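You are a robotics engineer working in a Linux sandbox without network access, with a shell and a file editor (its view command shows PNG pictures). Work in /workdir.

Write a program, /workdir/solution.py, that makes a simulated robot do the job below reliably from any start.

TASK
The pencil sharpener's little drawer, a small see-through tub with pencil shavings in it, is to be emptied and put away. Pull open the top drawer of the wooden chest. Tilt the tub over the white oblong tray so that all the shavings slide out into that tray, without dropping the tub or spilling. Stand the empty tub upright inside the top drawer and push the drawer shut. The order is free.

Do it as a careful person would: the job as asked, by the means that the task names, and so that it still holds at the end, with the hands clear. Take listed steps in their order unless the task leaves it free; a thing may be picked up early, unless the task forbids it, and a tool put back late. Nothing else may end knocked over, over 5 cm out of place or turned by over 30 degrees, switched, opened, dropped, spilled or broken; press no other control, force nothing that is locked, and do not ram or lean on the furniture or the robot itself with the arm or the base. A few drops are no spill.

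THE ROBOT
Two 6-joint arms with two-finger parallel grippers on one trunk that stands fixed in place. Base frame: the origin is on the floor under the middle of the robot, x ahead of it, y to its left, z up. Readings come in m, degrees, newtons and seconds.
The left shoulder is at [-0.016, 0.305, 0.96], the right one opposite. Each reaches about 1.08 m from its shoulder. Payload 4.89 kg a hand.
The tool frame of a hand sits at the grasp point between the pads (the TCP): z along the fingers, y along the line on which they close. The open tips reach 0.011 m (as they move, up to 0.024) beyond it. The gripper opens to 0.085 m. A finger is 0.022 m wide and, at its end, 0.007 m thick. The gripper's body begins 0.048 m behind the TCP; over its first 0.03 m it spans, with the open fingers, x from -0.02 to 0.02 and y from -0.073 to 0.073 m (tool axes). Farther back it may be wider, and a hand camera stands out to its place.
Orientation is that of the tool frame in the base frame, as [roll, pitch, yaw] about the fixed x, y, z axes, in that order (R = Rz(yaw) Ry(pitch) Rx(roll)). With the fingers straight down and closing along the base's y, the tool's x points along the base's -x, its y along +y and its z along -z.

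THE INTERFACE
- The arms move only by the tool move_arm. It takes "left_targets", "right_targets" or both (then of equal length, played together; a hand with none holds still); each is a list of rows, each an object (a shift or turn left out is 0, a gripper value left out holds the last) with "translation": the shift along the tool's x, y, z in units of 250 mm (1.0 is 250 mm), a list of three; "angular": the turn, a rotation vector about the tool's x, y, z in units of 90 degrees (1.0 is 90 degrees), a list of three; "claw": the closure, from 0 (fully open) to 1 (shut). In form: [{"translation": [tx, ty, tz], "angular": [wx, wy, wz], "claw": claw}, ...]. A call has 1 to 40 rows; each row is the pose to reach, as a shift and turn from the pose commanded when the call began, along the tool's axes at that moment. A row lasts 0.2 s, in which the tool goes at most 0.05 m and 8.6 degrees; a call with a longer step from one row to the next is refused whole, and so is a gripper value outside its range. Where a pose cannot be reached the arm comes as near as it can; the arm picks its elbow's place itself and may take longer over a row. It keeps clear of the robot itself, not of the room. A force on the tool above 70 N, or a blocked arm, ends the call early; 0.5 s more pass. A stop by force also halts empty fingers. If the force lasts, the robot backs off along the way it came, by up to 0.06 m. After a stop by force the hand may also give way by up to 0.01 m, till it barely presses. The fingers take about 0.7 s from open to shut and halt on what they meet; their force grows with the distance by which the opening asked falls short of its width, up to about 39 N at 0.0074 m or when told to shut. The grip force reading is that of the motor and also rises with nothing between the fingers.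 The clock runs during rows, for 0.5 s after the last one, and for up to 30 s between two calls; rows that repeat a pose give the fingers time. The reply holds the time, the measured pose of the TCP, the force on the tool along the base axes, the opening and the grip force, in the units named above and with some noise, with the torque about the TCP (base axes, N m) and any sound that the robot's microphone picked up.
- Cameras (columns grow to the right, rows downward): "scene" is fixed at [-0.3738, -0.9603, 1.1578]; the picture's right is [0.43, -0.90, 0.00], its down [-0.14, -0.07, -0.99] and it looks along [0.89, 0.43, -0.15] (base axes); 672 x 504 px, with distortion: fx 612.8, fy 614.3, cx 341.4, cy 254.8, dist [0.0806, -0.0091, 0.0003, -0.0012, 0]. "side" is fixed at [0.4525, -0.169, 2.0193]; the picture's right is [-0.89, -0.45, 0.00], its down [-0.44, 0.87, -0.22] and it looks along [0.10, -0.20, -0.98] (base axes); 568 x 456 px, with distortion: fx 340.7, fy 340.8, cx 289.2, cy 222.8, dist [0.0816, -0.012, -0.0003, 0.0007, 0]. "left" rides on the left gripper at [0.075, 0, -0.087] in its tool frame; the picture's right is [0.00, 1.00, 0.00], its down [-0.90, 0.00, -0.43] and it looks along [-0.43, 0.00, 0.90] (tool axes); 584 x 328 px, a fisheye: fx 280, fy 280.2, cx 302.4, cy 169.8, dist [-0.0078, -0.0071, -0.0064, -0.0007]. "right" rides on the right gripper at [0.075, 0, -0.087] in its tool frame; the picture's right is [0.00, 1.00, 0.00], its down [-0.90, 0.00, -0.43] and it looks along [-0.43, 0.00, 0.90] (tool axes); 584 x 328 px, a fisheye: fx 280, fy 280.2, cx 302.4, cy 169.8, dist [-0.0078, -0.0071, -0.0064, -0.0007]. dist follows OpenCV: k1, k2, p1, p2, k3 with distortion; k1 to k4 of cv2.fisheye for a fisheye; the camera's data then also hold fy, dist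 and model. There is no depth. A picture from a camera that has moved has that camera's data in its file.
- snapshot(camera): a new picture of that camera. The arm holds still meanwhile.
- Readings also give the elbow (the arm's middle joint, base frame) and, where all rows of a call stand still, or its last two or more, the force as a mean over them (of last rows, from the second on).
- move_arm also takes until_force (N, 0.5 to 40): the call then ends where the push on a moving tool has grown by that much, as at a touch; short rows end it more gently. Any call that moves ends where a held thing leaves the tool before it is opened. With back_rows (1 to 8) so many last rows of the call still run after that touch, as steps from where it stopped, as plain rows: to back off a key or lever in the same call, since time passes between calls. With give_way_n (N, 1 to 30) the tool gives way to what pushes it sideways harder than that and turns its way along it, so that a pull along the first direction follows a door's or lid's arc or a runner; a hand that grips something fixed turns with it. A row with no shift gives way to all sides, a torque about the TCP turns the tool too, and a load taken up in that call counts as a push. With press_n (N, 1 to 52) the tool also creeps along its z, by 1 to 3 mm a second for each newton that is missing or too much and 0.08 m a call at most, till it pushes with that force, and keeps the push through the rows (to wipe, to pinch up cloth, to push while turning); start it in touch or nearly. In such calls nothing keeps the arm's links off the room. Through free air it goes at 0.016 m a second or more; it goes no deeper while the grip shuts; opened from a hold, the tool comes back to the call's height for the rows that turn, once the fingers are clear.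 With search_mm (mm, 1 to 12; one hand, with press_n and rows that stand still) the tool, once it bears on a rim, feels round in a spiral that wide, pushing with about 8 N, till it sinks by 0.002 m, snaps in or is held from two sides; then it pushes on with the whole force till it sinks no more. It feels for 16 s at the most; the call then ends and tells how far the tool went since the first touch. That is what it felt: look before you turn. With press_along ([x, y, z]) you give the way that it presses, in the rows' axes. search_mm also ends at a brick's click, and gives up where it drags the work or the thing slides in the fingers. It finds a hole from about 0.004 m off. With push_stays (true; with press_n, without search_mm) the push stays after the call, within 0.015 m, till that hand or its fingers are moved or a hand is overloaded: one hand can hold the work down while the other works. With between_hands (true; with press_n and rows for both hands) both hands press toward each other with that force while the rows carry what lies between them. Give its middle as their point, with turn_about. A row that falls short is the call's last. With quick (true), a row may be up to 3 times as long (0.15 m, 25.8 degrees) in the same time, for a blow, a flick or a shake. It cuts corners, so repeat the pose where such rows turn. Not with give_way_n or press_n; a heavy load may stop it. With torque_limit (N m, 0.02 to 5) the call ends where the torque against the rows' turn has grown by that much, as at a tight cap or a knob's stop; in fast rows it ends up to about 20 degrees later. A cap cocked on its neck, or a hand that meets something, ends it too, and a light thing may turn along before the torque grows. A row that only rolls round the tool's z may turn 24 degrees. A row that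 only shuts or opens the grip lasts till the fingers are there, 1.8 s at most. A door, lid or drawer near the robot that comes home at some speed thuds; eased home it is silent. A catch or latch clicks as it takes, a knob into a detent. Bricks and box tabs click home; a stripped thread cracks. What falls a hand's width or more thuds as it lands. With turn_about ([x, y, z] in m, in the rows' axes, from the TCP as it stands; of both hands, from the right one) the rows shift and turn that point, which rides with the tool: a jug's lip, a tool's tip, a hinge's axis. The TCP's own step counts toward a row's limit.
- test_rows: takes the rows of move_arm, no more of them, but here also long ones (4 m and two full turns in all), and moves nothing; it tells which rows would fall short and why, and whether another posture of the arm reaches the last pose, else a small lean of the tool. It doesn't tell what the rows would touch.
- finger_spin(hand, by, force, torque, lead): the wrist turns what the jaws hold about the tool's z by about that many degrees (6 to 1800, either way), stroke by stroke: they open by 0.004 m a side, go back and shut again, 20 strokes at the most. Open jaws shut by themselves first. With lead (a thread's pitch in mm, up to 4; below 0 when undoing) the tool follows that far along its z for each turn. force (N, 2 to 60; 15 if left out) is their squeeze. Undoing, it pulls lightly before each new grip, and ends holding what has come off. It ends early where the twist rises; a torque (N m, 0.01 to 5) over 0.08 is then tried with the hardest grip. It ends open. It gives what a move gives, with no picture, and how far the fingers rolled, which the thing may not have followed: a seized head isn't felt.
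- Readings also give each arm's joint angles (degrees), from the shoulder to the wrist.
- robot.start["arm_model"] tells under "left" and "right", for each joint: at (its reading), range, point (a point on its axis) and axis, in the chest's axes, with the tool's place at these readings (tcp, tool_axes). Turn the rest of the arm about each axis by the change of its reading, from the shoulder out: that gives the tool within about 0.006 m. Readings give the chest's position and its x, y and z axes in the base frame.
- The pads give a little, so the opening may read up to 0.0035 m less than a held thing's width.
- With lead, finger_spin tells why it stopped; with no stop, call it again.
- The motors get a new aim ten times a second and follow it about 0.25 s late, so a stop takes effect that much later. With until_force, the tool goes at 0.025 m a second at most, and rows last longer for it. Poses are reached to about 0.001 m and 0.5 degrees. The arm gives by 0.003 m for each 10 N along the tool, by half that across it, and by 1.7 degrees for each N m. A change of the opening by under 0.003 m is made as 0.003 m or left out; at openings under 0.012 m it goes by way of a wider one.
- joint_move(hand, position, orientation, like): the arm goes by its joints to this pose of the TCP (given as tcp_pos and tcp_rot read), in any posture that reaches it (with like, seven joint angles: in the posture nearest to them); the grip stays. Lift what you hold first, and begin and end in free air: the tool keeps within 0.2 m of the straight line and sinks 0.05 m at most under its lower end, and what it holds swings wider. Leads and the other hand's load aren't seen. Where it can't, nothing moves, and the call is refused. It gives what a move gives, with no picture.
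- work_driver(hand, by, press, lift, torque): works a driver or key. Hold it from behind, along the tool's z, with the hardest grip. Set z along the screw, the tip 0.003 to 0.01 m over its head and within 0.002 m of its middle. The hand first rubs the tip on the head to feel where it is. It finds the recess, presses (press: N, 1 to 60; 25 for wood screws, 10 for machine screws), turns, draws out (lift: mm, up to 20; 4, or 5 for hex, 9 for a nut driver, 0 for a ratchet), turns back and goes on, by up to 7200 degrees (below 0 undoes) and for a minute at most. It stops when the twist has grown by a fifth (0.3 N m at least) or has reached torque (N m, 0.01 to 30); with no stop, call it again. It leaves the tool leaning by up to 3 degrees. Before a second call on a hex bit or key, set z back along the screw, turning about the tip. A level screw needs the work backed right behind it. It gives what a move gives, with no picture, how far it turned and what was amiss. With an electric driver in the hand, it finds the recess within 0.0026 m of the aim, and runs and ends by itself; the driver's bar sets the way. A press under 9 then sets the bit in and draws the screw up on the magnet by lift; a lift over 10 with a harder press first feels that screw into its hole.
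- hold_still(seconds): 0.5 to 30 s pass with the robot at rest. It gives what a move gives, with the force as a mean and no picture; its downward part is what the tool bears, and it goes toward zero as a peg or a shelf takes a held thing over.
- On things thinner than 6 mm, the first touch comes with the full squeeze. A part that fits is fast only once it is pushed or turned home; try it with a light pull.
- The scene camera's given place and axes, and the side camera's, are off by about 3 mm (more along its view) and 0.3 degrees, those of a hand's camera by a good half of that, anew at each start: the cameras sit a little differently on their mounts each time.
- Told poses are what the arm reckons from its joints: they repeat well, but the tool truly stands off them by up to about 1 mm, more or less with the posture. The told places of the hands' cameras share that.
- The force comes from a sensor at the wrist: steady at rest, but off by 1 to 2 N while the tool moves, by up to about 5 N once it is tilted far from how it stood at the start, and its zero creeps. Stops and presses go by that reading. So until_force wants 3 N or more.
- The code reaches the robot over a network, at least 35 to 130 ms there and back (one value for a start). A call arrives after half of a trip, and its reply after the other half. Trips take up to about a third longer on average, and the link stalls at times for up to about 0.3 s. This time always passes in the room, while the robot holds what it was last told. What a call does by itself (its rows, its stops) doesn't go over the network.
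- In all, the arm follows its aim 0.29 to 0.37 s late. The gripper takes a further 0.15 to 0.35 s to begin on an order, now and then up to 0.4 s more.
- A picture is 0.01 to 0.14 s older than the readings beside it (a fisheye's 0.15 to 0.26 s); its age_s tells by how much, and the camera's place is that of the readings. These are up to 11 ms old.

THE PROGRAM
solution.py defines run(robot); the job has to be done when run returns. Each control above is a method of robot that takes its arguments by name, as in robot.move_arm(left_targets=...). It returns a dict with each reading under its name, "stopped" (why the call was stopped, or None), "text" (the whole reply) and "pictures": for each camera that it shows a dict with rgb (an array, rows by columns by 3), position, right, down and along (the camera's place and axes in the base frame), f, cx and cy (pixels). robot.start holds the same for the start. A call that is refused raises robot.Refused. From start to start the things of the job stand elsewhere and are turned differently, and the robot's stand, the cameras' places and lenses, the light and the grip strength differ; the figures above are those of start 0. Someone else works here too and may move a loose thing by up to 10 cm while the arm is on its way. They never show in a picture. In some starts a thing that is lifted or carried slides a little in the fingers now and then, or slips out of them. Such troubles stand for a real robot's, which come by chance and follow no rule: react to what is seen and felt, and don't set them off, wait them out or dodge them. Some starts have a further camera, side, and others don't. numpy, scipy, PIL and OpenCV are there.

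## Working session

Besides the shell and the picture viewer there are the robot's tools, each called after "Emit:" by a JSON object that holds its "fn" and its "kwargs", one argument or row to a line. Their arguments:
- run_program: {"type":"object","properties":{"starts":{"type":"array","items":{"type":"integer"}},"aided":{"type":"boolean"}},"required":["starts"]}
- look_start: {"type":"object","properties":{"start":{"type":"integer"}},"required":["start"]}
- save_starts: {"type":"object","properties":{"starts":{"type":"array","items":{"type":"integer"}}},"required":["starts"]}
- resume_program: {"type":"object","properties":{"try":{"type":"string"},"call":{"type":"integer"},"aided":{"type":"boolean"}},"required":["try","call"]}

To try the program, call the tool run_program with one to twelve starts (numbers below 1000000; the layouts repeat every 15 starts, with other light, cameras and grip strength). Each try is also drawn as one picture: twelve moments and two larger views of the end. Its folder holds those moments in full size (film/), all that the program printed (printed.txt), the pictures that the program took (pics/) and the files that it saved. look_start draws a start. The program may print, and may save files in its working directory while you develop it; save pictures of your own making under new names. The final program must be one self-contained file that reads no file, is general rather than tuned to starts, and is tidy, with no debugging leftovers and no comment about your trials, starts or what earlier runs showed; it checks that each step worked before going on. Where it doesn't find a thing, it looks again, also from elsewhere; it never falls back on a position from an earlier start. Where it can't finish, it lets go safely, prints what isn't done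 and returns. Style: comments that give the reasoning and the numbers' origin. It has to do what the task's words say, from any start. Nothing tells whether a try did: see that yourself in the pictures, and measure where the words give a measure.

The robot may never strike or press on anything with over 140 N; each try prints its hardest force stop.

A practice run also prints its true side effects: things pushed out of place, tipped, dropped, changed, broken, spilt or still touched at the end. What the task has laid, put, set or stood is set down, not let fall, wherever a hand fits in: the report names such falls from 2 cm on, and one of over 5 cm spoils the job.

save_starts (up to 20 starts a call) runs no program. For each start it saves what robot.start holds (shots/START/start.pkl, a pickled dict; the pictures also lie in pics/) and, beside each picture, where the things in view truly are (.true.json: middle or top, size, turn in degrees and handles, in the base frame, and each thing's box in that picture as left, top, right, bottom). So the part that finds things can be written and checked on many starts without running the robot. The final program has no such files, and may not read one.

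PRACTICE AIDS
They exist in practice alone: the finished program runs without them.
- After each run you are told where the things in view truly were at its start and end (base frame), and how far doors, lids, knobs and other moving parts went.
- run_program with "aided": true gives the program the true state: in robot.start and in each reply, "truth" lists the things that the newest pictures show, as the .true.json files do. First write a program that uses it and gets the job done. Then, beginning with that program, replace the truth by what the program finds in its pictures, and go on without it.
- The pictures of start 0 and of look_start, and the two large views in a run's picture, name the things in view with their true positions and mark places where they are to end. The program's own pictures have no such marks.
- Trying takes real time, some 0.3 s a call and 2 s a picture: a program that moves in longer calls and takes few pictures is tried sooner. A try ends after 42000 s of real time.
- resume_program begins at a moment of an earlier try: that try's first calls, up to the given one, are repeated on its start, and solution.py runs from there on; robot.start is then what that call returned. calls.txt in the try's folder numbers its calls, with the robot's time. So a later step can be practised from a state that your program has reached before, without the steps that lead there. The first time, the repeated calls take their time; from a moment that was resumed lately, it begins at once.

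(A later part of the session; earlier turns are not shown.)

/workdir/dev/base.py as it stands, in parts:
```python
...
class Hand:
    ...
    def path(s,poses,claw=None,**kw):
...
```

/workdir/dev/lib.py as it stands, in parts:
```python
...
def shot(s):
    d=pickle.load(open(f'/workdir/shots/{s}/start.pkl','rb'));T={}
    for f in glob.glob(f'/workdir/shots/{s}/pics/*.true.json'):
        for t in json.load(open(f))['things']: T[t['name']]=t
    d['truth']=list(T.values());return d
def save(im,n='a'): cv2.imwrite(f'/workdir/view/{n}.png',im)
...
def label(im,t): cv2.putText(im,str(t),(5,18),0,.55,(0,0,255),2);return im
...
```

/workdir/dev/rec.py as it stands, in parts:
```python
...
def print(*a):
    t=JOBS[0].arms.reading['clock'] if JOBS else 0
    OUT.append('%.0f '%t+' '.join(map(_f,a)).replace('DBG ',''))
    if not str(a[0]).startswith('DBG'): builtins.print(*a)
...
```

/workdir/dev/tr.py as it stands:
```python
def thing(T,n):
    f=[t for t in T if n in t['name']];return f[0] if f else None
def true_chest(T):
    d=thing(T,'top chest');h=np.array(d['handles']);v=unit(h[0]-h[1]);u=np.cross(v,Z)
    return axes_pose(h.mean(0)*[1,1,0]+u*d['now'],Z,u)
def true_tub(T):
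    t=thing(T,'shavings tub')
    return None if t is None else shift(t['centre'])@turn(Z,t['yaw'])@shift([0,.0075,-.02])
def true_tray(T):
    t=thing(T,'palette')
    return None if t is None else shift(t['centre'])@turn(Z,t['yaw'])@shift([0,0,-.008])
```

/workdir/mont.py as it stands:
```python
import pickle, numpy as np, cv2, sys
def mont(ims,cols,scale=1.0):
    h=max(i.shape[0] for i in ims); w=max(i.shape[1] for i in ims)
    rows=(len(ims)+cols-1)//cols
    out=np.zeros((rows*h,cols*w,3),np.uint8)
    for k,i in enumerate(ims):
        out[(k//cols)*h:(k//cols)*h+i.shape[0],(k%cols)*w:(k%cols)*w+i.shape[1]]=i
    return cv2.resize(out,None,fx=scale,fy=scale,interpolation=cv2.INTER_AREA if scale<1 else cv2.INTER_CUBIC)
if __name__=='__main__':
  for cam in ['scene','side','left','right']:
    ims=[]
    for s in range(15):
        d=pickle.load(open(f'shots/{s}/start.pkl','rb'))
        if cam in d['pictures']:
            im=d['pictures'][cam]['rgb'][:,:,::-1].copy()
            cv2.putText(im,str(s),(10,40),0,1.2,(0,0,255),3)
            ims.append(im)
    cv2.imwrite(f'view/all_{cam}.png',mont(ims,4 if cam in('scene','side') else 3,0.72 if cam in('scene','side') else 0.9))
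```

Emit:
{"fn": "run_program", "kwargs": {
  "starts": [165000,225001,285002,345003,405004,465005,525006,585007,645008,705009,765010,15014]
}}

```text
start 165000: the program ran to its end; ended at 150 s after 58 calls; force stops 0; side effects: none; picture: runs/040_start165000/film.png
truly, at the start (base frame, m): top chest drawer middle [0.724, -0.582, 0.734], slid to 0.0 (shut 0.0, open 0.343); shavings tub middle [0.523, -0.851, 0.86], turned 163.0 degrees; palette tray middle [0.815, -0.707, 0.848], turned -67.0 degrees
truly, at the end (base frame, m): top chest drawer middle [0.724, -0.582, 0.734], slid to 0.0 (shut 0.0, open 0.343); shavings tub middle [0.819, -0.476, 0.737], turned -31.0 degrees; palette tray middle [0.815, -0.707, 0.848], turned -67.0 degrees
truly, parts that move: top chest drawer slides from 0 (shut) to 343 (open) mm: 0 at the start, 0 to 226.5 on the way, 0 at the end; second chest drawer slides from 0 (shut) to 343 (open) mm: 0 at the start, 0 to 0 on the way, 0 at the end; third chest drawer slides from 0 (shut) to 343 (open) mm: -0 at the start, -0 to -0 on the way, -0 at the end; pencil tin lid turns from 0 (shut) to 104 (open) degrees: 104 at the start, 104 to 104 on the way, 104 at the end
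The tub is emptied and stands in the shut drawer.

start 225001: the program ran to its end; ended at 170 s after 63 calls; force stops 0; side effects: none; picture: runs/040_start225001/film.png
truly, at the start (base frame, m): top chest drawer middle [0.923, 0.1, 0.734], slid to 0.0 (shut 0.0, open 0.343); shavings tub middle [0.849, -0.213, 0.86], turned 56.0 degrees; palette tray middle [0.86, 0.0, 0.848], turned 76.0 degrees
truly, at the end (base frame, m): top chest drawer middle [0.923, 0.1, 0.734], slid to 0.0 (shut 0.0, open 0.343); shavings tub middle [1.004, 0.185, 0.737], turned 60.0 degrees; palette tray middle [0.86, 0.0, 0.848], turned 76.0 degrees
truly, parts that move: top chest drawer slides from 0 (shut) to 343 (open) mm: 0 at the start, 0 to 294.8 on the way, 0 at the end; second chest drawer slides from 0 (shut) to 343 (open) mm: 0 at the start, 0 to 0 on the way, 0 at the end; third chest drawer slides from 0 (shut) to 343 (open) mm: -0 at the start, -0 to -0 on the way, -0 at the end
The tub is emptied and stands in the shut drawer.

start 285002: the program ran to its end; ended at 154 s after 61 calls; force stops 0; side effects: none; picture: runs/040_start285002/film.png
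truly, at the start (base frame, m): top chest drawer middle [0.923, 0.15, 0.734], slid to 0.0 (shut 0.0, open 0.343); shavings tub middle [1.051, -0.148, 0.86], turned 28.0 degrees; palette tray middle [0.882, 0.118, 0.848], turned 110.0 degrees
truly, at the end (base frame, m): top chest drawer middle [0.923, 0.15, 0.734], slid to -0.0 (shut 0.0, open 0.343); shavings tub middle [0.903, 0.394, 0.737], turned 105.0 degrees; palette tray middle [0.882, 0.118, 0.848], turned 110.0 degrees
truly, parts that move: top chest drawer slides from 0 (shut) to 343 (open) mm: 0 at the start, 0 to 300.1 on the way, -0 at the end; second chest drawer slides from 0 (shut) to 343 (open) mm: 0 at the start, 0 to 0 on the way, 0 at the end; third chest drawer slides from 0 (shut) to 343 (open) mm: -0 at the start, -0 to -0 on the way, -0 at the end
The tub is emptied and stands in the shut drawer.

start 345003: the program ran to its end; ended at 158 s after 61 calls; force stops 0; side effects: none; picture: runs/040_start345003/film.png
truly, at the start (base frame, m): top chest drawer middle [0.923, 0.1, 0.734], slid to 0.0 (shut 0.0, open 0.343); shavings tub middle [1.048, -0.094, 0.86], turned 104.0 degrees; palette tray middle [0.872, -0.201, 0.848], turned -13.0 degrees
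truly, at the end (base frame, m): top chest drawer middle [0.923, 0.1, 0.734], slid to 0.0 (shut 0.0, open 0.343); shavings tub middle [0.902, 0.344, 0.737], turned -169.0 degrees; palette tray middle [0.872, -0.201, 0.848], turned -13.0 degrees
truly, parts that move: top chest drawer slides from 0 (shut) to 343 (open) mm: 0 at the start, 0 to 300.8 on the way, 0 at the end; second chest drawer slides from 0 (shut) to 343 (open) mm: 0 at the start, 0 to 0 on the way, 0 at the end; third chest drawer slides from 0 (shut) to 343 (open) mm: -0 at the start, -0 to -0 on the way, -0 at the end; pencil tin lid turns from 0 (shut) to 104 (open) degrees: 104 at the start, 104 to 104 on the way, 104 at the end
The tub is emptied and stands in the shut drawer.

start 405004: the program ran to its end; ended at 157 s after 61 calls; force stops 0; side effects: none; picture: runs/040_start405004/film.png
truly, at the start (base frame, m): top chest drawer middle [0.873, 0.15, 0.734], slid to 0.0 (shut 0.0, open 0.343); shavings tub middle [0.951, -0.183, 0.86], turned -153.0 degrees; palette tray middle [1.044, 0.045, 0.848], turned 84.0 degrees
truly, at the end (base frame, m): top chest drawer middle [0.873, 0.15, 0.734], slid to 0.0 (shut 0.0, open 0.343); shavings tub middle [0.848, 0.39, 0.737], turned -76.0 degrees; palette tray middle [1.044, 0.045, 0.848], turned 84.0 degrees
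truly, parts that move: top chest drawer slides from 0 (shut) to 343 (open) mm: 0 at the start, 0 to 299.1 on the way, 0 at the end; second chest drawer slides from 0 (shut) to 343 (open) mm: 0 at the start, 0 to 0 on the way, 0 at the end; third chest drawer slides from 0 (shut) to 343 (open) mm: -0 at the start, -0 to -0 on the way, -0 at the end; pencil tin lid turns from 0 (shut) to 104 (open) degrees: 104 at the start, 104 to 104 on the way, 104 at the end
The tub is emptied and stands in the shut drawer.

start 465005: the program ran to its end; ended at 148 s after 59 calls; force stops 0; side effects: none; picture: runs/040_start465005/film.png
truly, at the start (base frame, m): top chest drawer middle [0.923, 0.1, 0.734], slid to 0.0 (shut 0.0, open 0.343); shavings tub middle [0.82, -0.239, 0.86], turned -156.0 degrees; palette tray middle [0.96, 0.015, 0.848], turned 15.0 degrees
truly, at the end (base frame, m): top chest drawer middle [0.923, 0.1, 0.734], slid to 0.0 (shut 0.0, open 0.343); shavings tub middle [0.964, 0.047, 0.737], turned -180.0 degrees; palette tray middle [0.96, 0.015, 0.848], turned 15.0 degrees
truly, parts that move: top chest drawer slides from 0 (shut) to 343 (open) mm: 0 at the start, 0 to 297.7 on the way, 0 at the end; second chest drawer slides from 0 (shut) to 343 (open) mm: 0 at the start, 0 to 0 on the way, 0 at the end; third chest drawer slides from 0 (shut) to 343 (open) mm: -0 at the start, -0 to -0 on the way, -0 at the end; pencil tin lid turns from 0 (shut) to 104 (open) degrees: 104 at the start, 104 to 104 on the way, 104 at the end
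The tub is emptied and stands in the shut drawer.

start 525006: the program ran to its end; ended at 173 s after 62 calls; force stops 0; side effects: none; picture: runs/040_start525006/film.png
truly, at the start (base frame, m): top chest drawer middle [0.873, 0.1, 0.734], slid to 0.0 (shut 0.0, open 0.343); shavings tub middle [0.894, -0.104, 0.86], turned -121.0 degrees; palette tray middle [0.893, 0.075, 0.848], turned -158.0 degrees; paper tray middle [0.94, 0.409, 0.872], turned -90.0 degrees
truly, at the end (base frame, m): top chest drawer middle [0.873, 0.1, 0.734], slid to 0.0 (shut 0.0, open 0.343); shavings tub middle [0.906, 0.043, 0.737], turned -180.0 degrees; palette tray middle [0.893, 0.075, 0.848], turned -158.0 degrees
truly, parts that move: top chest drawer slides from 0 (shut) to 343 (open) mm: 0 at the start, 0 to 297.1 on the way, 0 at the end; second chest drawer slides from 0 (shut) to 343 (open) mm: 0 at the start, 0 to 0 on the way, 0 at the end; third chest drawer slides from 0 (shut) to 343 (open) mm: -0 at the start, -0 to -0 on the way, -0 at the end
The tub is emptied and stands in the shut drawer.

start 585007: the program ran to its end; ended at 146 s after 58 calls; force stops 0; side effects: none; picture: runs/040_start585007/film.png
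truly, at the start (base frame, m): top chest drawer middle [0.823, 0.1, 0.734], slid to 0.0 (shut 0.0, open 0.343); shavings tub middle [1.029, -0.252, 0.86], turned 13.0 degrees; palette tray middle [0.9, 0.043, 0.848], turned 50.0 degrees
truly, at the end (base frame, m): top chest drawer middle [0.823, 0.1, 0.734], slid to 0.0003 (shut 0.0, open 0.343); shavings tub middle [0.801, 0.343, 0.737], turned 106.0 degrees; palette tray middle [0.9, 0.043, 0.848], turned 50.0 degrees
truly, parts that move: top chest drawer slides from 0 (shut) to 343 (open) mm: 0 at the start, 0 to 300.7 on the way, 0.3 at the end; second chest drawer slides from 0 (shut) to 343 (open) mm: 0 at the start, 0 to 0 on the way, 0 at the end; third chest drawer slides from 0 (shut) to 343 (open) mm: -0 at the start, -0 to -0 on the way, -0 at the end
The tub is emptied and stands in the shut drawer.

start 645008: the program ran to its end; ended at 161 s after 61 calls; force stops 0; side effects: none; picture: runs/040_start645008/film.png
truly, at the start (base frame, m): top chest drawer middle [0.923, 0.15, 0.734], slid to 0.0 (shut 0.0, open 0.343); shavings tub middle [0.796, -0.074, 0.86], turned 179.0 degrees; palette tray middle [0.932, -0.048, 0.848], turned -85.0 degrees
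truly, at the end (base frame, m): top chest drawer middle [0.923, 0.15, 0.734], slid to -0.0 (shut 0.0, open 0.343); shavings tub middle [0.903, 0.398, 0.737], turned -165.0 degrees; palette tray middle [0.932, -0.048, 0.848], turned -85.0 degrees
truly, parts that move: top chest drawer slides from 0 (shut) to 343 (open) mm: 0 at the start, 0 to 299.9 on the way, -0 at the end; second chest drawer slides from 0 (shut) to 343 (open) mm: 0 at the start, 0 to 0 on the way, 0 at the end; third chest drawer slides from 0 (shut) to 343 (open) mm: -0 at the start, -0 to -0 on the way, -0 at the end
The tub is emptied and stands in the shut drawer.

start 705009: the program ran to its end; ended at 153 s after 60 calls; force stops 0; side effects: none; picture: runs/040_start705009/film.png
truly, at the start (base frame, m): top chest drawer middle [0.724, -0.582, 0.734], slid to 0.0 (shut 0.0, open 0.343); shavings tub middle [0.572, -0.791, 0.86], turned -34.0 degrees; palette tray middle [0.815, -0.718, 0.848], turned -1.0 degrees
truly, at the end (base frame, m): top chest drawer middle [0.724, -0.582, 0.734], slid to 0.0 (shut 0.0, open 0.343); shavings tub middle [0.663, -0.619, 0.737], turned -45.0 degrees; palette tray middle [0.815, -0.718, 0.848], turned -1.0 degrees
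truly, parts that move: top chest drawer slides from 0 (shut) to 343 (open) mm: 0 at the start, 0 to 236.7 on the way, 0 at the end; second chest drawer slides from 0 (shut) to 343 (open) mm: 0 at the start, 0 to 0 on the way, 0 at the end; third chest drawer slides from 0 (shut) to 343 (open) mm: -0 at the start, -0 to -0 on the way, -0 at the end
The tub is emptied and stands in the shut drawer.

start 765010: the program ran to its end; ended at 159 s after 61 calls; force stops 0; side effects: none; picture: runs/040_start765010/film.png
truly, at the start (base frame, m): top chest drawer middle [0.923, 0.15, 0.734], slid to 0.0 (shut 0.0, open 0.343); shavings tub middle [1.015, -0.133, 0.86], turned 18.0 degrees; palette tray middle [0.924, 0.064, 0.848], turned -171.0 degrees
truly, at the end (base frame, m): top chest drawer middle [0.923, 0.15, 0.734], slid to 0.0 (shut 0.0, open 0.343); shavings tub middle [0.898, 0.392, 0.737], turned 107.0 degrees; palette tray middle [0.924, 0.064, 0.848], turned -171.0 degrees
truly, parts that move: top chest drawer slides from 0 (shut) to 343 (open) mm: 0 at the start, 0 to 300.7 on the way, 0 at the end; second chest drawer slides from 0 (shut) to 343 (open) mm: 0 at the start, 0 to 0 on the way, 0 at the end; third chest drawer slides from 0 (shut) to 343 (open) mm: -0 at the start, -0 to -0 on the way, -0 at the end
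The tub is emptied and stands in the shut drawer.

start 15014: the program ran to its end; ended at 159 s after 60 calls; force stops 0; side effects: none; picture: runs/040_start15014/film.png
truly, at the start (base frame, m): top chest drawer middle [0.15, -0.973, 0.734], slid to 0.0 (shut 0.0, open 0.343); shavings tub middle [0.057, -0.866, 0.86], turned 101.0 degrees; palette tray middle [0.154, -1.128, 0.848], turned 86.0 degrees
truly, at the end (base frame, m): top chest drawer middle [0.15, -0.973, 0.734], slid to 0.0 (shut 0.0, open 0.343); shavings tub middle [0.322, -0.931, 0.737], turned -104.0 degrees; palette tray middle [0.154, -1.128, 0.848], turned 86.0 degrees
truly, parts that move: top chest drawer slides from 0 (shut) to 343 (open) mm: 0 at the start, 0 to 218.4 on the way, 0 at the end; second chest drawer slides from 0 (shut) to 343 (open) mm: 0 at the start, 0 to 0 on the way, 0 at the end; third chest drawer slides from 0 (shut) to 343 (open) mm: -0 at the start, -0 to -0 on the way, -0 at the end
The tub is emptied and stands in the shut drawer.
```

```bash
cd /workdir && cat > dev/v_final2.py <<'EOF'
import sys;sys.path.insert(0,'/workdir/dev')
from lib import *
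ims=[]
for d in sorted(glob.glob('/workdir/runs/%s_*'%sys.argv[1])):
    P=sorted(glob.glob(d+'/pics/*.png'))
    for k in (-5,-4,-2): ims.append(label(cv2.imread(P[k])[:,60:540].copy(),d.split('start')[1]))
save(mont(ims,6,.58),'a')
EOF
python3 dev/v_final2.py 040
```

```text
(no output)
```

View /workdir/view/a.png

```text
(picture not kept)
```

View /workdir/runs/040_start525006/film.png

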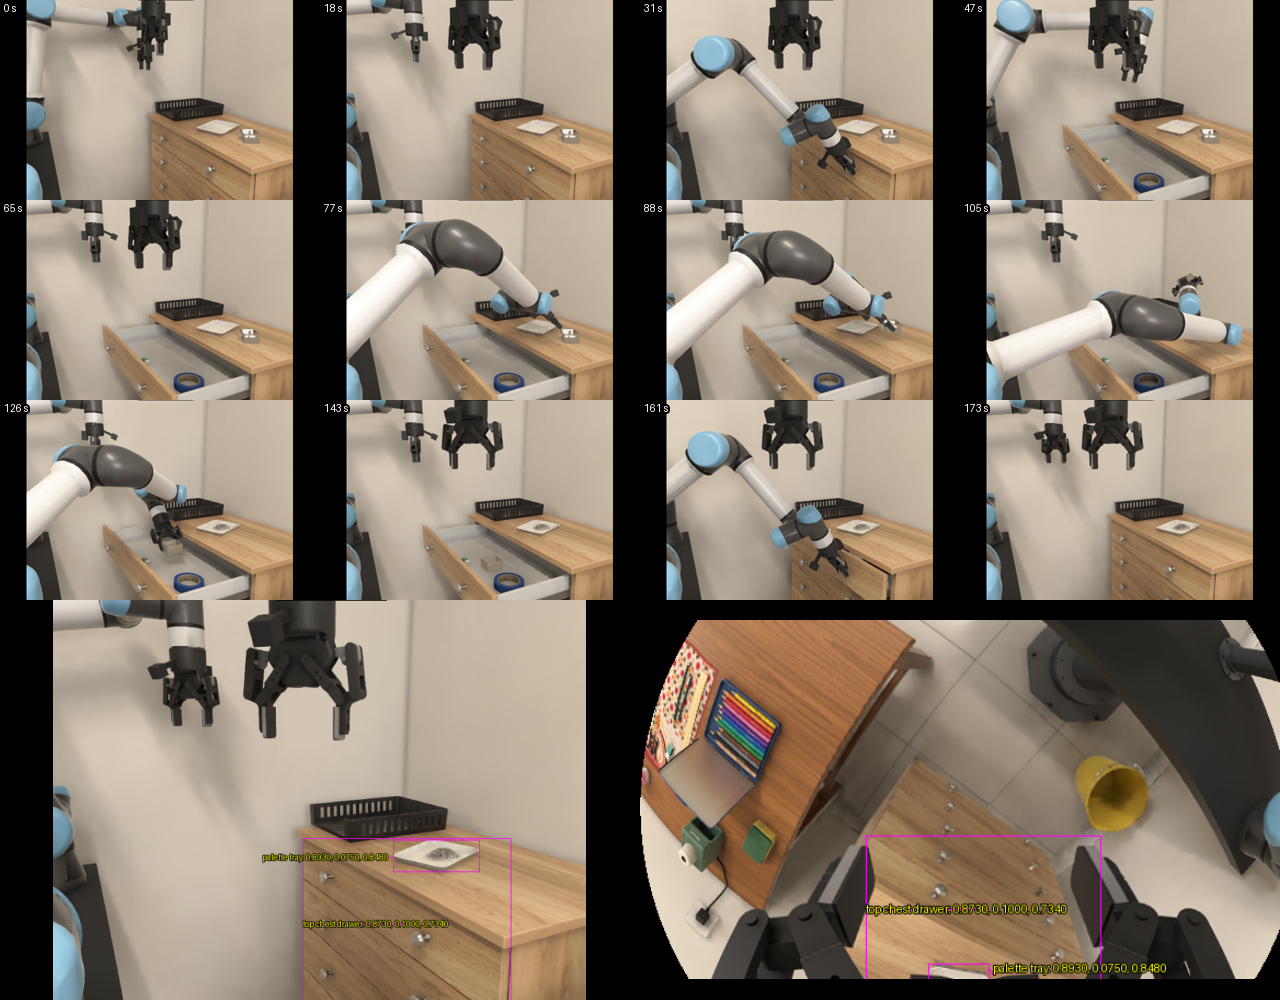

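```bash
cd /workdir && md5sum solution.py /tmp/solution_final.py && ls runs | tail -1
```

```text
efeeb335bbec4d46184ea1844d810cf2  solution.py
efeeb335bbec4d46184ea1844d810cf2  /tmp/solution_final.py
040_start765010
```

Emit:
{"fn": "run_program", "kwargs": {
  "starts": [825011,885012,945013,30014,45000,60002,75003,90004,105009,120011,135012,180014]
}}

```text
start 825011: the program ran to its end; ended at 160 s after 61 calls; force stops 0; side effects: none; picture: runs/041_start825011/film.png
truly, at the start (base frame, m): top chest drawer middle [0.973, 0.1, 0.734], slid to 0.0 (shut 0.0, open 0.343); shavings tub middle [0.899, -0.249, 0.86], turned 130.0 degrees; palette tray middle [0.958, 0.036, 0.848], turned 55.0 degrees
truly, at the end (base frame, m): top chest drawer middle [0.973, 0.1, 0.734], slid to 0.0 (shut 0.0, open 0.343); shavings tub middle [0.962, 0.349, 0.737], turned -165.0 degrees; palette tray middle [0.958, 0.036, 0.848], turned 55.0 degrees
truly, parts that move: top chest drawer slides from 0 (shut) to 343 (open) mm: 0 at the start, 0 to 300.4 on the way, 0 at the end; second chest drawer slides from 0 (shut) to 343 (open) mm: 0 at the start, 0 to 0 on the way, 0 at the end; third chest drawer slides from 0 (shut) to 343 (open) mm: -0 at the start, -0 to -0 on the way, -0 at the end; pencil tin lid turns from 0 (shut) to 104 (open) degrees: 104 at the start, 104 to 104 on the way, 104 at the end
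The tub is emptied and stands in the shut drawer.

start 885012: the program ran to its end; ended at 163 s after 61 calls; force stops 0; side effects: none; picture: runs/041_start885012/film.png
truly, at the start (base frame, m): top chest drawer middle [0.823, 0.1, 0.734], slid to 0.0 (shut 0.0, open 0.343); shavings tub middle [0.79, -0.069, 0.86], turned 61.0 degrees; palette tray middle [0.972, -0.147, 0.848], turned 104.0 degrees
truly, at the end (base frame, m): top chest drawer middle [0.823, 0.1, 0.734], slid to 0.0 (shut 0.0, open 0.343); shavings tub middle [0.873, 0.033, 0.737], turned 60.0 degrees; palette tray middle [0.972, -0.147, 0.848], turned 104.0 degrees
truly, parts that move: top chest drawer slides from 0 (shut) to 343 (open) mm: 0 at the start, 0 to 296.4 on the way, 0 at the end; second chest drawer slides from 0 (shut) to 343 (open) mm: 0 at the start, 0 to 0 on the way, 0 at the end; third chest drawer slides from 0 (shut) to 343 (open) mm: -0 at the start, -0 to -0 on the way, -0 at the end
The tub is emptied and stands in the shut drawer.

start 945013: the program ran to its end; ended at 142 s after 58 calls; force stops 0; side effects: none; picture: runs/041_start945013/film.png
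truly, at the start (base frame, m): top chest drawer middle [0.823, 0.1, 0.734], slid to 0.0 (shut 0.0, open 0.343); shavings tub middle [0.801, -0.136, 0.86], turned 176.0 degrees; palette tray middle [0.949, 0.045, 0.848], turned -37.0 degrees
truly, at the end (base frame, m): top chest drawer middle [0.823, 0.1, 0.734], slid to -0.0 (shut 0.0, open 0.343); shavings tub middle [0.801, 0.347, 0.737], turned -164.0 degrees; palette tray middle [0.949, 0.045, 0.848], turned -37.0 degrees
truly, parts that move: top chest drawer slides from 0 (shut) to 343 (open) mm: 0 at the start, 0 to 299.2 on the way, -0 at the end; second chest drawer slides from 0 (shut) to 343 (open) mm: 0 at the start, 0 to 0 on the way, 0 at the end; third chest drawer slides from 0 (shut) to 343 (open) mm: -0 at the start, -0 to -0 on the way, -0 at the end
The tub is emptied and stands in the shut drawer.

start 30014: the program ran to its end; ended at 161 s after 60 calls; force stops 0; side effects: none; picture: runs/041_start30014/film.png
truly, at the start (base frame, m): top chest drawer middle [0.15, -0.973, 0.734], slid to 0.0 (shut 0.0, open 0.343); shavings tub middle [0.057, -0.866, 0.86], turned 101.0 degrees; palette tray middle [0.154, -1.128, 0.848], turned 86.0 degrees
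truly, at the end (base frame, m): top chest drawer middle [0.15, -0.973, 0.734], slid to 0.0 (shut 0.0, open 0.343); shavings tub middle [0.322, -0.937, 0.737], turned -105.0 degrees; palette tray middle [0.154, -1.128, 0.848], turned 86.0 degrees
truly, parts that move: top chest drawer slides from 0 (shut) to 343 (open) mm: 0 at the start, 0 to 219.3 on the way, 0 at the end; second chest drawer slides from 0 (shut) to 343 (open) mm: 0 at the start, 0 to 0 on the way, 0 at the end; third chest drawer slides from 0 (shut) to 343 (open) mm: -0 at the start, -0 to -0 on the way, -0 at the end
The tub is emptied and stands in the shut drawer.

start 45000: the program ran to its end; ended at 147 s after 58 calls; force stops 0; side effects: none; picture: runs/041_start45000/film.png
truly, at the start (base frame, m): top chest drawer middle [0.724, -0.582, 0.734], slid to 0.0 (shut 0.0, open 0.343); shavings tub middle [0.523, -0.851, 0.86], turned 163.0 degrees; palette tray middle [0.815, -0.707, 0.848], turned -67.0 degrees
truly, at the end (base frame, m): top chest drawer middle [0.724, -0.582, 0.734], slid to 0.0 (shut 0.0, open 0.343); shavings tub middle [0.819, -0.479, 0.737], turned -30.0 degrees; palette tray middle [0.815, -0.707, 0.848], turned -67.0 degrees
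truly, parts that move: top chest drawer slides from 0 (shut) to 343 (open) mm: 0 at the start, 0 to 234.7 on the way, 0 at the end; second chest drawer slides from 0 (shut) to 343 (open) mm: 0 at the start, 0 to 0 on the way, 0 at the end; third chest drawer slides from 0 (shut) to 343 (open) mm: -0 at the start, -0 to -0 on the way, -0 at the end; pencil tin lid turns from 0 (shut) to 104 (open) degrees: 104 at the start, 104 to 104 on the way, 104 at the end
The tub is emptied and stands in the shut drawer.

start 60002: the program ran to its end; ended at 163 s after 61 calls; force stops 0; side effects: none; picture: runs/041_start60002/film.png
truly, at the start (base frame, m): top chest drawer middle [0.923, 0.15, 0.734], slid to 0.0 (shut 0.0, open 0.343); shavings tub middle [1.051, -0.149, 0.86], turned 28.0 degrees; palette tray middle [0.882, 0.118, 0.848], turned 110.0 degrees
truly, at the end (base frame, m): top chest drawer middle [0.923, 0.15, 0.734], slid to 0.0 (shut 0.0, open 0.343); shavings tub middle [0.905, 0.393, 0.737], turned 106.0 degrees; palette tray middle [0.882, 0.118, 0.848], turned 110.0 degrees
truly, parts that move: top chest drawer slides from 0 (shut) to 343 (open) mm: 0 at the start, 0 to 299.9 on the way, 0 at the end; second chest drawer slides from 0 (shut) to 343 (open) mm: 0 at the start, 0 to 0 on the way, 0 at the end; third chest drawer slides from 0 (shut) to 343 (open) mm: -0 at the start, -0 to -0 on the way, -0 at the end
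The tub is emptied and stands in the shut drawer.

start 75003: the program ran to its end; ended at 164 s after 61 calls; force stops 0; side effects: none; picture: runs/041_start75003/film.png
truly, at the start (base frame, m): top chest drawer middle [0.923, 0.1, 0.734], slid to 0.0 (shut 0.0, open 0.343); shavings tub middle [1.048, -0.094, 0.86], turned 104.0 degrees; palette tray middle [0.872, -0.201, 0.848], turned -13.0 degrees
truly, at the end (base frame, m): top chest drawer middle [0.923, 0.1, 0.734], slid to 0.0 (shut 0.0, open 0.343); shavings tub middle [0.9, 0.345, 0.737], turned -168.0 degrees; palette tray middle [0.872, -0.201, 0.848], turned -13.0 degrees
truly, parts that move: top chest drawer slides from 0 (shut) to 343 (open) mm: 0 at the start, 0 to 300.4 on the way, 0 at the end; second chest drawer slides from 0 (shut) to 343 (open) mm: 0 at the start, 0 to 0 on the way, 0 at the end; third chest drawer slides from 0 (shut) to 343 (open) mm: -0 at the start, -0 to -0 on the way, -0 at the end; pencil tin lid turns from 0 (shut) to 104 (open) degrees: 104 at the start, 104 to 104 on the way, 104 at the end
The tub is emptied and stands in the shut drawer.

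start 90004: the program ran to its end; ended at 161 s after 61 calls; force stops 0; side effects: none; picture: runs/041_start90004/film.png
truly, at the start (base frame, m): top chest drawer middle [0.873, 0.15, 0.734], slid to 0.0 (shut 0.0, open 0.343); shavings tub middle [0.951, -0.183, 0.86], turned -153.0 degrees; palette tray middle [1.044, 0.045, 0.848], turned 84.0 degrees
truly, at the end (base frame, m): top chest drawer middle [0.873, 0.15, 0.734], slid to 0.0 (shut 0.0, open 0.343); shavings tub middle [0.845, 0.385, 0.737], turned -75.0 degrees; palette tray middle [1.044, 0.045, 0.848], turned 84.0 degrees
truly, parts that move: top chest drawer slides from 0 (shut) to 343 (open) mm: 0 at the start, 0 to 297.3 on the way, 0 at the end; second chest drawer slides from 0 (shut) to 343 (open) mm: 0 at the start, 0 to 0 on the way, 0 at the end; third chest drawer slides from 0 (shut) to 343 (open) mm: -0 at the start, -0 to -0 on the way, -0 at the end; pencil tin lid turns from 0 (shut) to 104 (open) degrees: 104 at the start, 104 to 104 on the way, 104 at the end
The tub is emptied and stands in the shut drawer.

start 105009: the program ran to its end; ended at 162 s after 60 calls; force stops 0; side effects: none; picture: runs/041_start105009/film.png
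truly, at the start (base frame, m): top chest drawer middle [0.724, -0.582, 0.734], slid to 0.0 (shut 0.0, open 0.343); shavings tub middle [0.572, -0.791, 0.86], turned -34.0 degrees; palette tray middle [0.815, -0.718, 0.848], turned -1.0 degrees
truly, at the end (base frame, m): top chest drawer middle [0.724, -0.582, 0.734], slid to 0.0 (shut 0.0, open 0.343); shavings tub middle [0.666, -0.617, 0.737], turned -45.0 degrees; palette tray middle [0.815, -0.718, 0.848], turned -1.0 degrees
truly, parts that move: top chest drawer slides from 0 (shut) to 343 (open) mm: 0 at the start, 0 to 239.1 on the way, 0 at the end; second chest drawer slides from 0 (shut) to 343 (open) mm: 0 at the start, 0 to 0 on the way, 0 at the end; third chest drawer slides from 0 (shut) to 343 (open) mm: -0 at the start, -0 to -0 on the way, -0 at the end
The tub is emptied and stands in the shut drawer.

start 120011: the program ran to its end; ended at 158 s after 61 calls; force stops 0; side effects: none; picture: runs/041_start120011/film.png
truly, at the start (base frame, m): top chest drawer middle [0.973, 0.1, 0.734], slid to 0.0 (shut 0.0, open 0.343); shavings tub middle [0.9, -0.249, 0.86], turned 130.0 degrees; palette tray middle [0.958, 0.036, 0.848], turned 55.0 degrees
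truly, at the end (base frame, m): top chest drawer middle [0.973, 0.1, 0.734], slid to 0.0 (shut 0.0, open 0.343); shavings tub middle [0.958, 0.349, 0.737], turned -165.0 degrees; palette tray middle [0.958, 0.036, 0.848], turned 55.0 degrees
truly, parts that move: top chest drawer slides from 0 (shut) to 343 (open) mm: 0 at the start, 0 to 296.8 on the way, 0 at the end; second chest drawer slides from 0 (shut) to 343 (open) mm: 0 at the start, 0 to 0 on the way, 0 at the end; third chest drawer slides from 0 (shut) to 343 (open) mm: -0 at the start, -0 to -0 on the way, -0 at the end; pencil tin lid turns from 0 (shut) to 104 (open) degrees: 104 at the start, 104 to 104 on the way, 104 at the end
The tub is emptied and stands in the shut drawer.

start 135012: the program ran to its end; ended at 167 s after 63 calls; force stops 0; side effects: none; picture: runs/041_start135012/film.png
truly, at the start (base frame, m): top chest drawer middle [0.823, 0.1, 0.734], slid to 0.0 (shut 0.0, open 0.343); shavings tub middle [0.79, -0.069, 0.86], turned 61.0 degrees; palette tray middle [0.972, -0.147, 0.848], turned 104.0 degrees
truly, at the end (base frame, m): top chest drawer middle [0.823, 0.1, 0.734], slid to -0.0 (shut 0.0, open 0.343); shavings tub middle [0.885, 0.031, 0.737], turned 61.0 degrees; palette tray middle [0.972, -0.147, 0.848], turned 105.0 degrees
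truly, parts that move: top chest drawer slides from 0 (shut) to 343 (open) mm: 0 at the start, 0 to 286.9 on the way, -0 at the end; second chest drawer slides from 0 (shut) to 343 (open) mm: 0 at the start, 0 to 0 on the way, 0 at the end; third chest drawer slides from 0 (shut) to 343 (open) mm: -0 at the start, -0 to -0 on the way, -0 at the end
The tub is emptied and stands in the shut drawer.

start 180014: the program ran to its end; ended at 158 s after 60 calls; force stops 0; side effects: none; picture: runs/041_start180014/film.png
truly, at the start (base frame, m): top chest drawer middle [0.15, -0.973, 0.734], slid to 0.0 (shut 0.0, open 0.343); shavings tub middle [0.057, -0.866, 0.86], turned 101.0 degrees; palette tray middle [0.154, -1.128, 0.848], turned 86.0 degrees
truly, at the end (base frame, m): top chest drawer middle [0.15, -0.973, 0.734], slid to 0.0 (shut 0.0, open 0.343); shavings tub middle [0.323, -0.933, 0.737], turned -105.0 degrees; palette tray middle [0.154, -1.128, 0.848], turned 86.0 degrees
truly, parts that move: top chest drawer slides from 0 (shut) to 343 (open) mm: 0 at the start, 0 to 220.5 on the way, 0 at the end; second chest drawer slides from 0 (shut) to 343 (open) mm: 0 at the start, 0 to 0 on the way, 0 at the end; third chest drawer slides from 0 (shut) to 343 (open) mm: -0 at the start, -0 to -0 on the way, -0 at the end
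The tub is emptied and stands in the shut drawer.
```

```bash
cd /workdir && python3 dev/v_final2.py 041; md5sum solution.py runs/041_start180014/solution.py; python3 - <<'EOF'
import sys;sys.path.insert(0,'/workdir/dev')
from lib import *
print([thing(shot(s)['truth'],'palette')['yaw'] for s in (12,27,42,57,72)])
EOF
```

```text
efeeb335bbec4d46184ea1844d810cf2  solution.py
efeeb335bbec4d46184ea1844d810cf2  runs/041_start180014/solution.py
[104.0, 104.0, 104.0, 104.0, 104.0]
```

View /workdir/view/a.png

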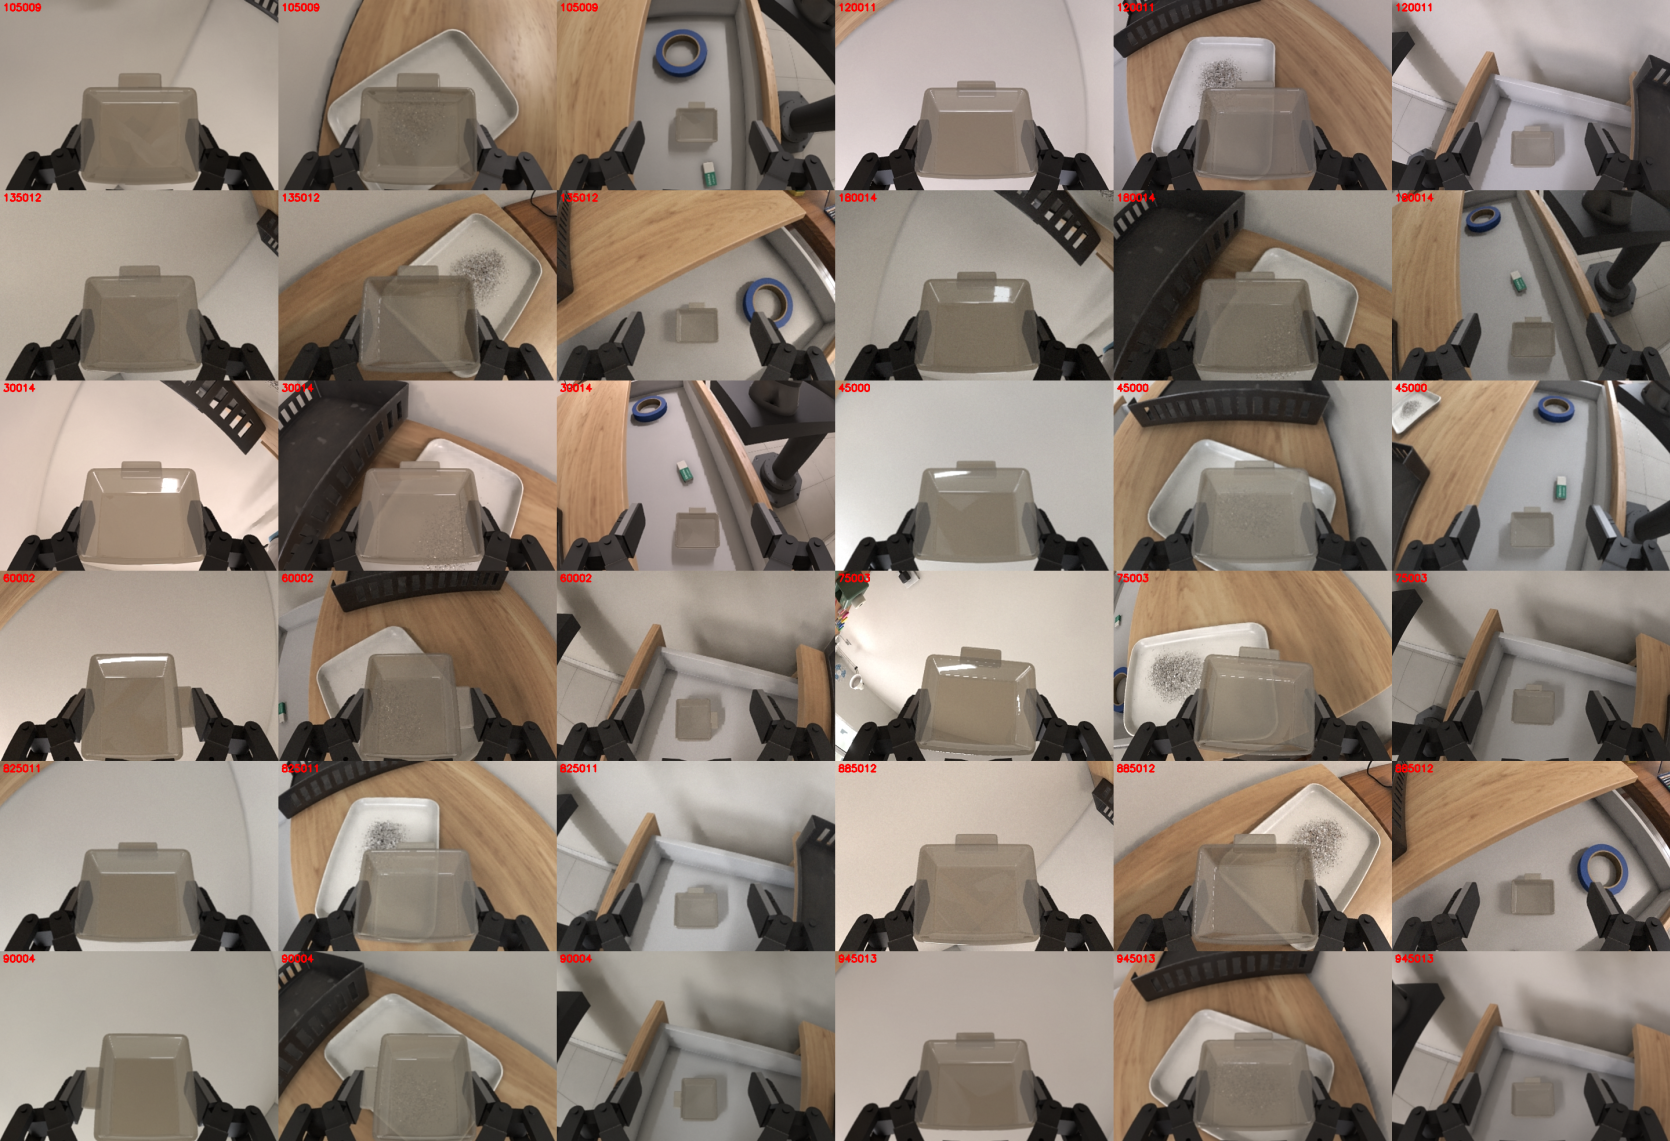

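```bash
cd /workdir && grep -h "Stopped\|Not done\|Error" runs/021_*/printed.txt runs/024_*/printed.txt -H | cut -c1-220; for r in 021 024 025 026 028 029 036 037 040 041; do echo -n "$r: $(grep -l 'is emptied and stands' runs/${r}_*/printed.txt | wc -l)/$(ls -d runs/${r}_* | wc -l)  "; done
```

```text
runs/021_start106/printed.txt:Stopped: the right arm stopped: it fell short by 0.352 m and 21 degrees
runs/021_start107/printed.txt:Stopped: found no way to put the tub back
runs/024_start111/printed.txt:Stopped: found no free way for the right arm
runs/024_start117/printed.txt:Stopped: found no free way for the right arm
runs/024_start118/printed.txt:Stopped: found no way to put the tub back
runs/024_start121/printed.txt:Stopped: found no free way for the right arm
021: 0/4  024: 0/12  025: 12/12  026: 12/12  028: 12/12  029: 12/12  036: 12/12  037: 12/12  040: 12/12  041: 12/12  
```

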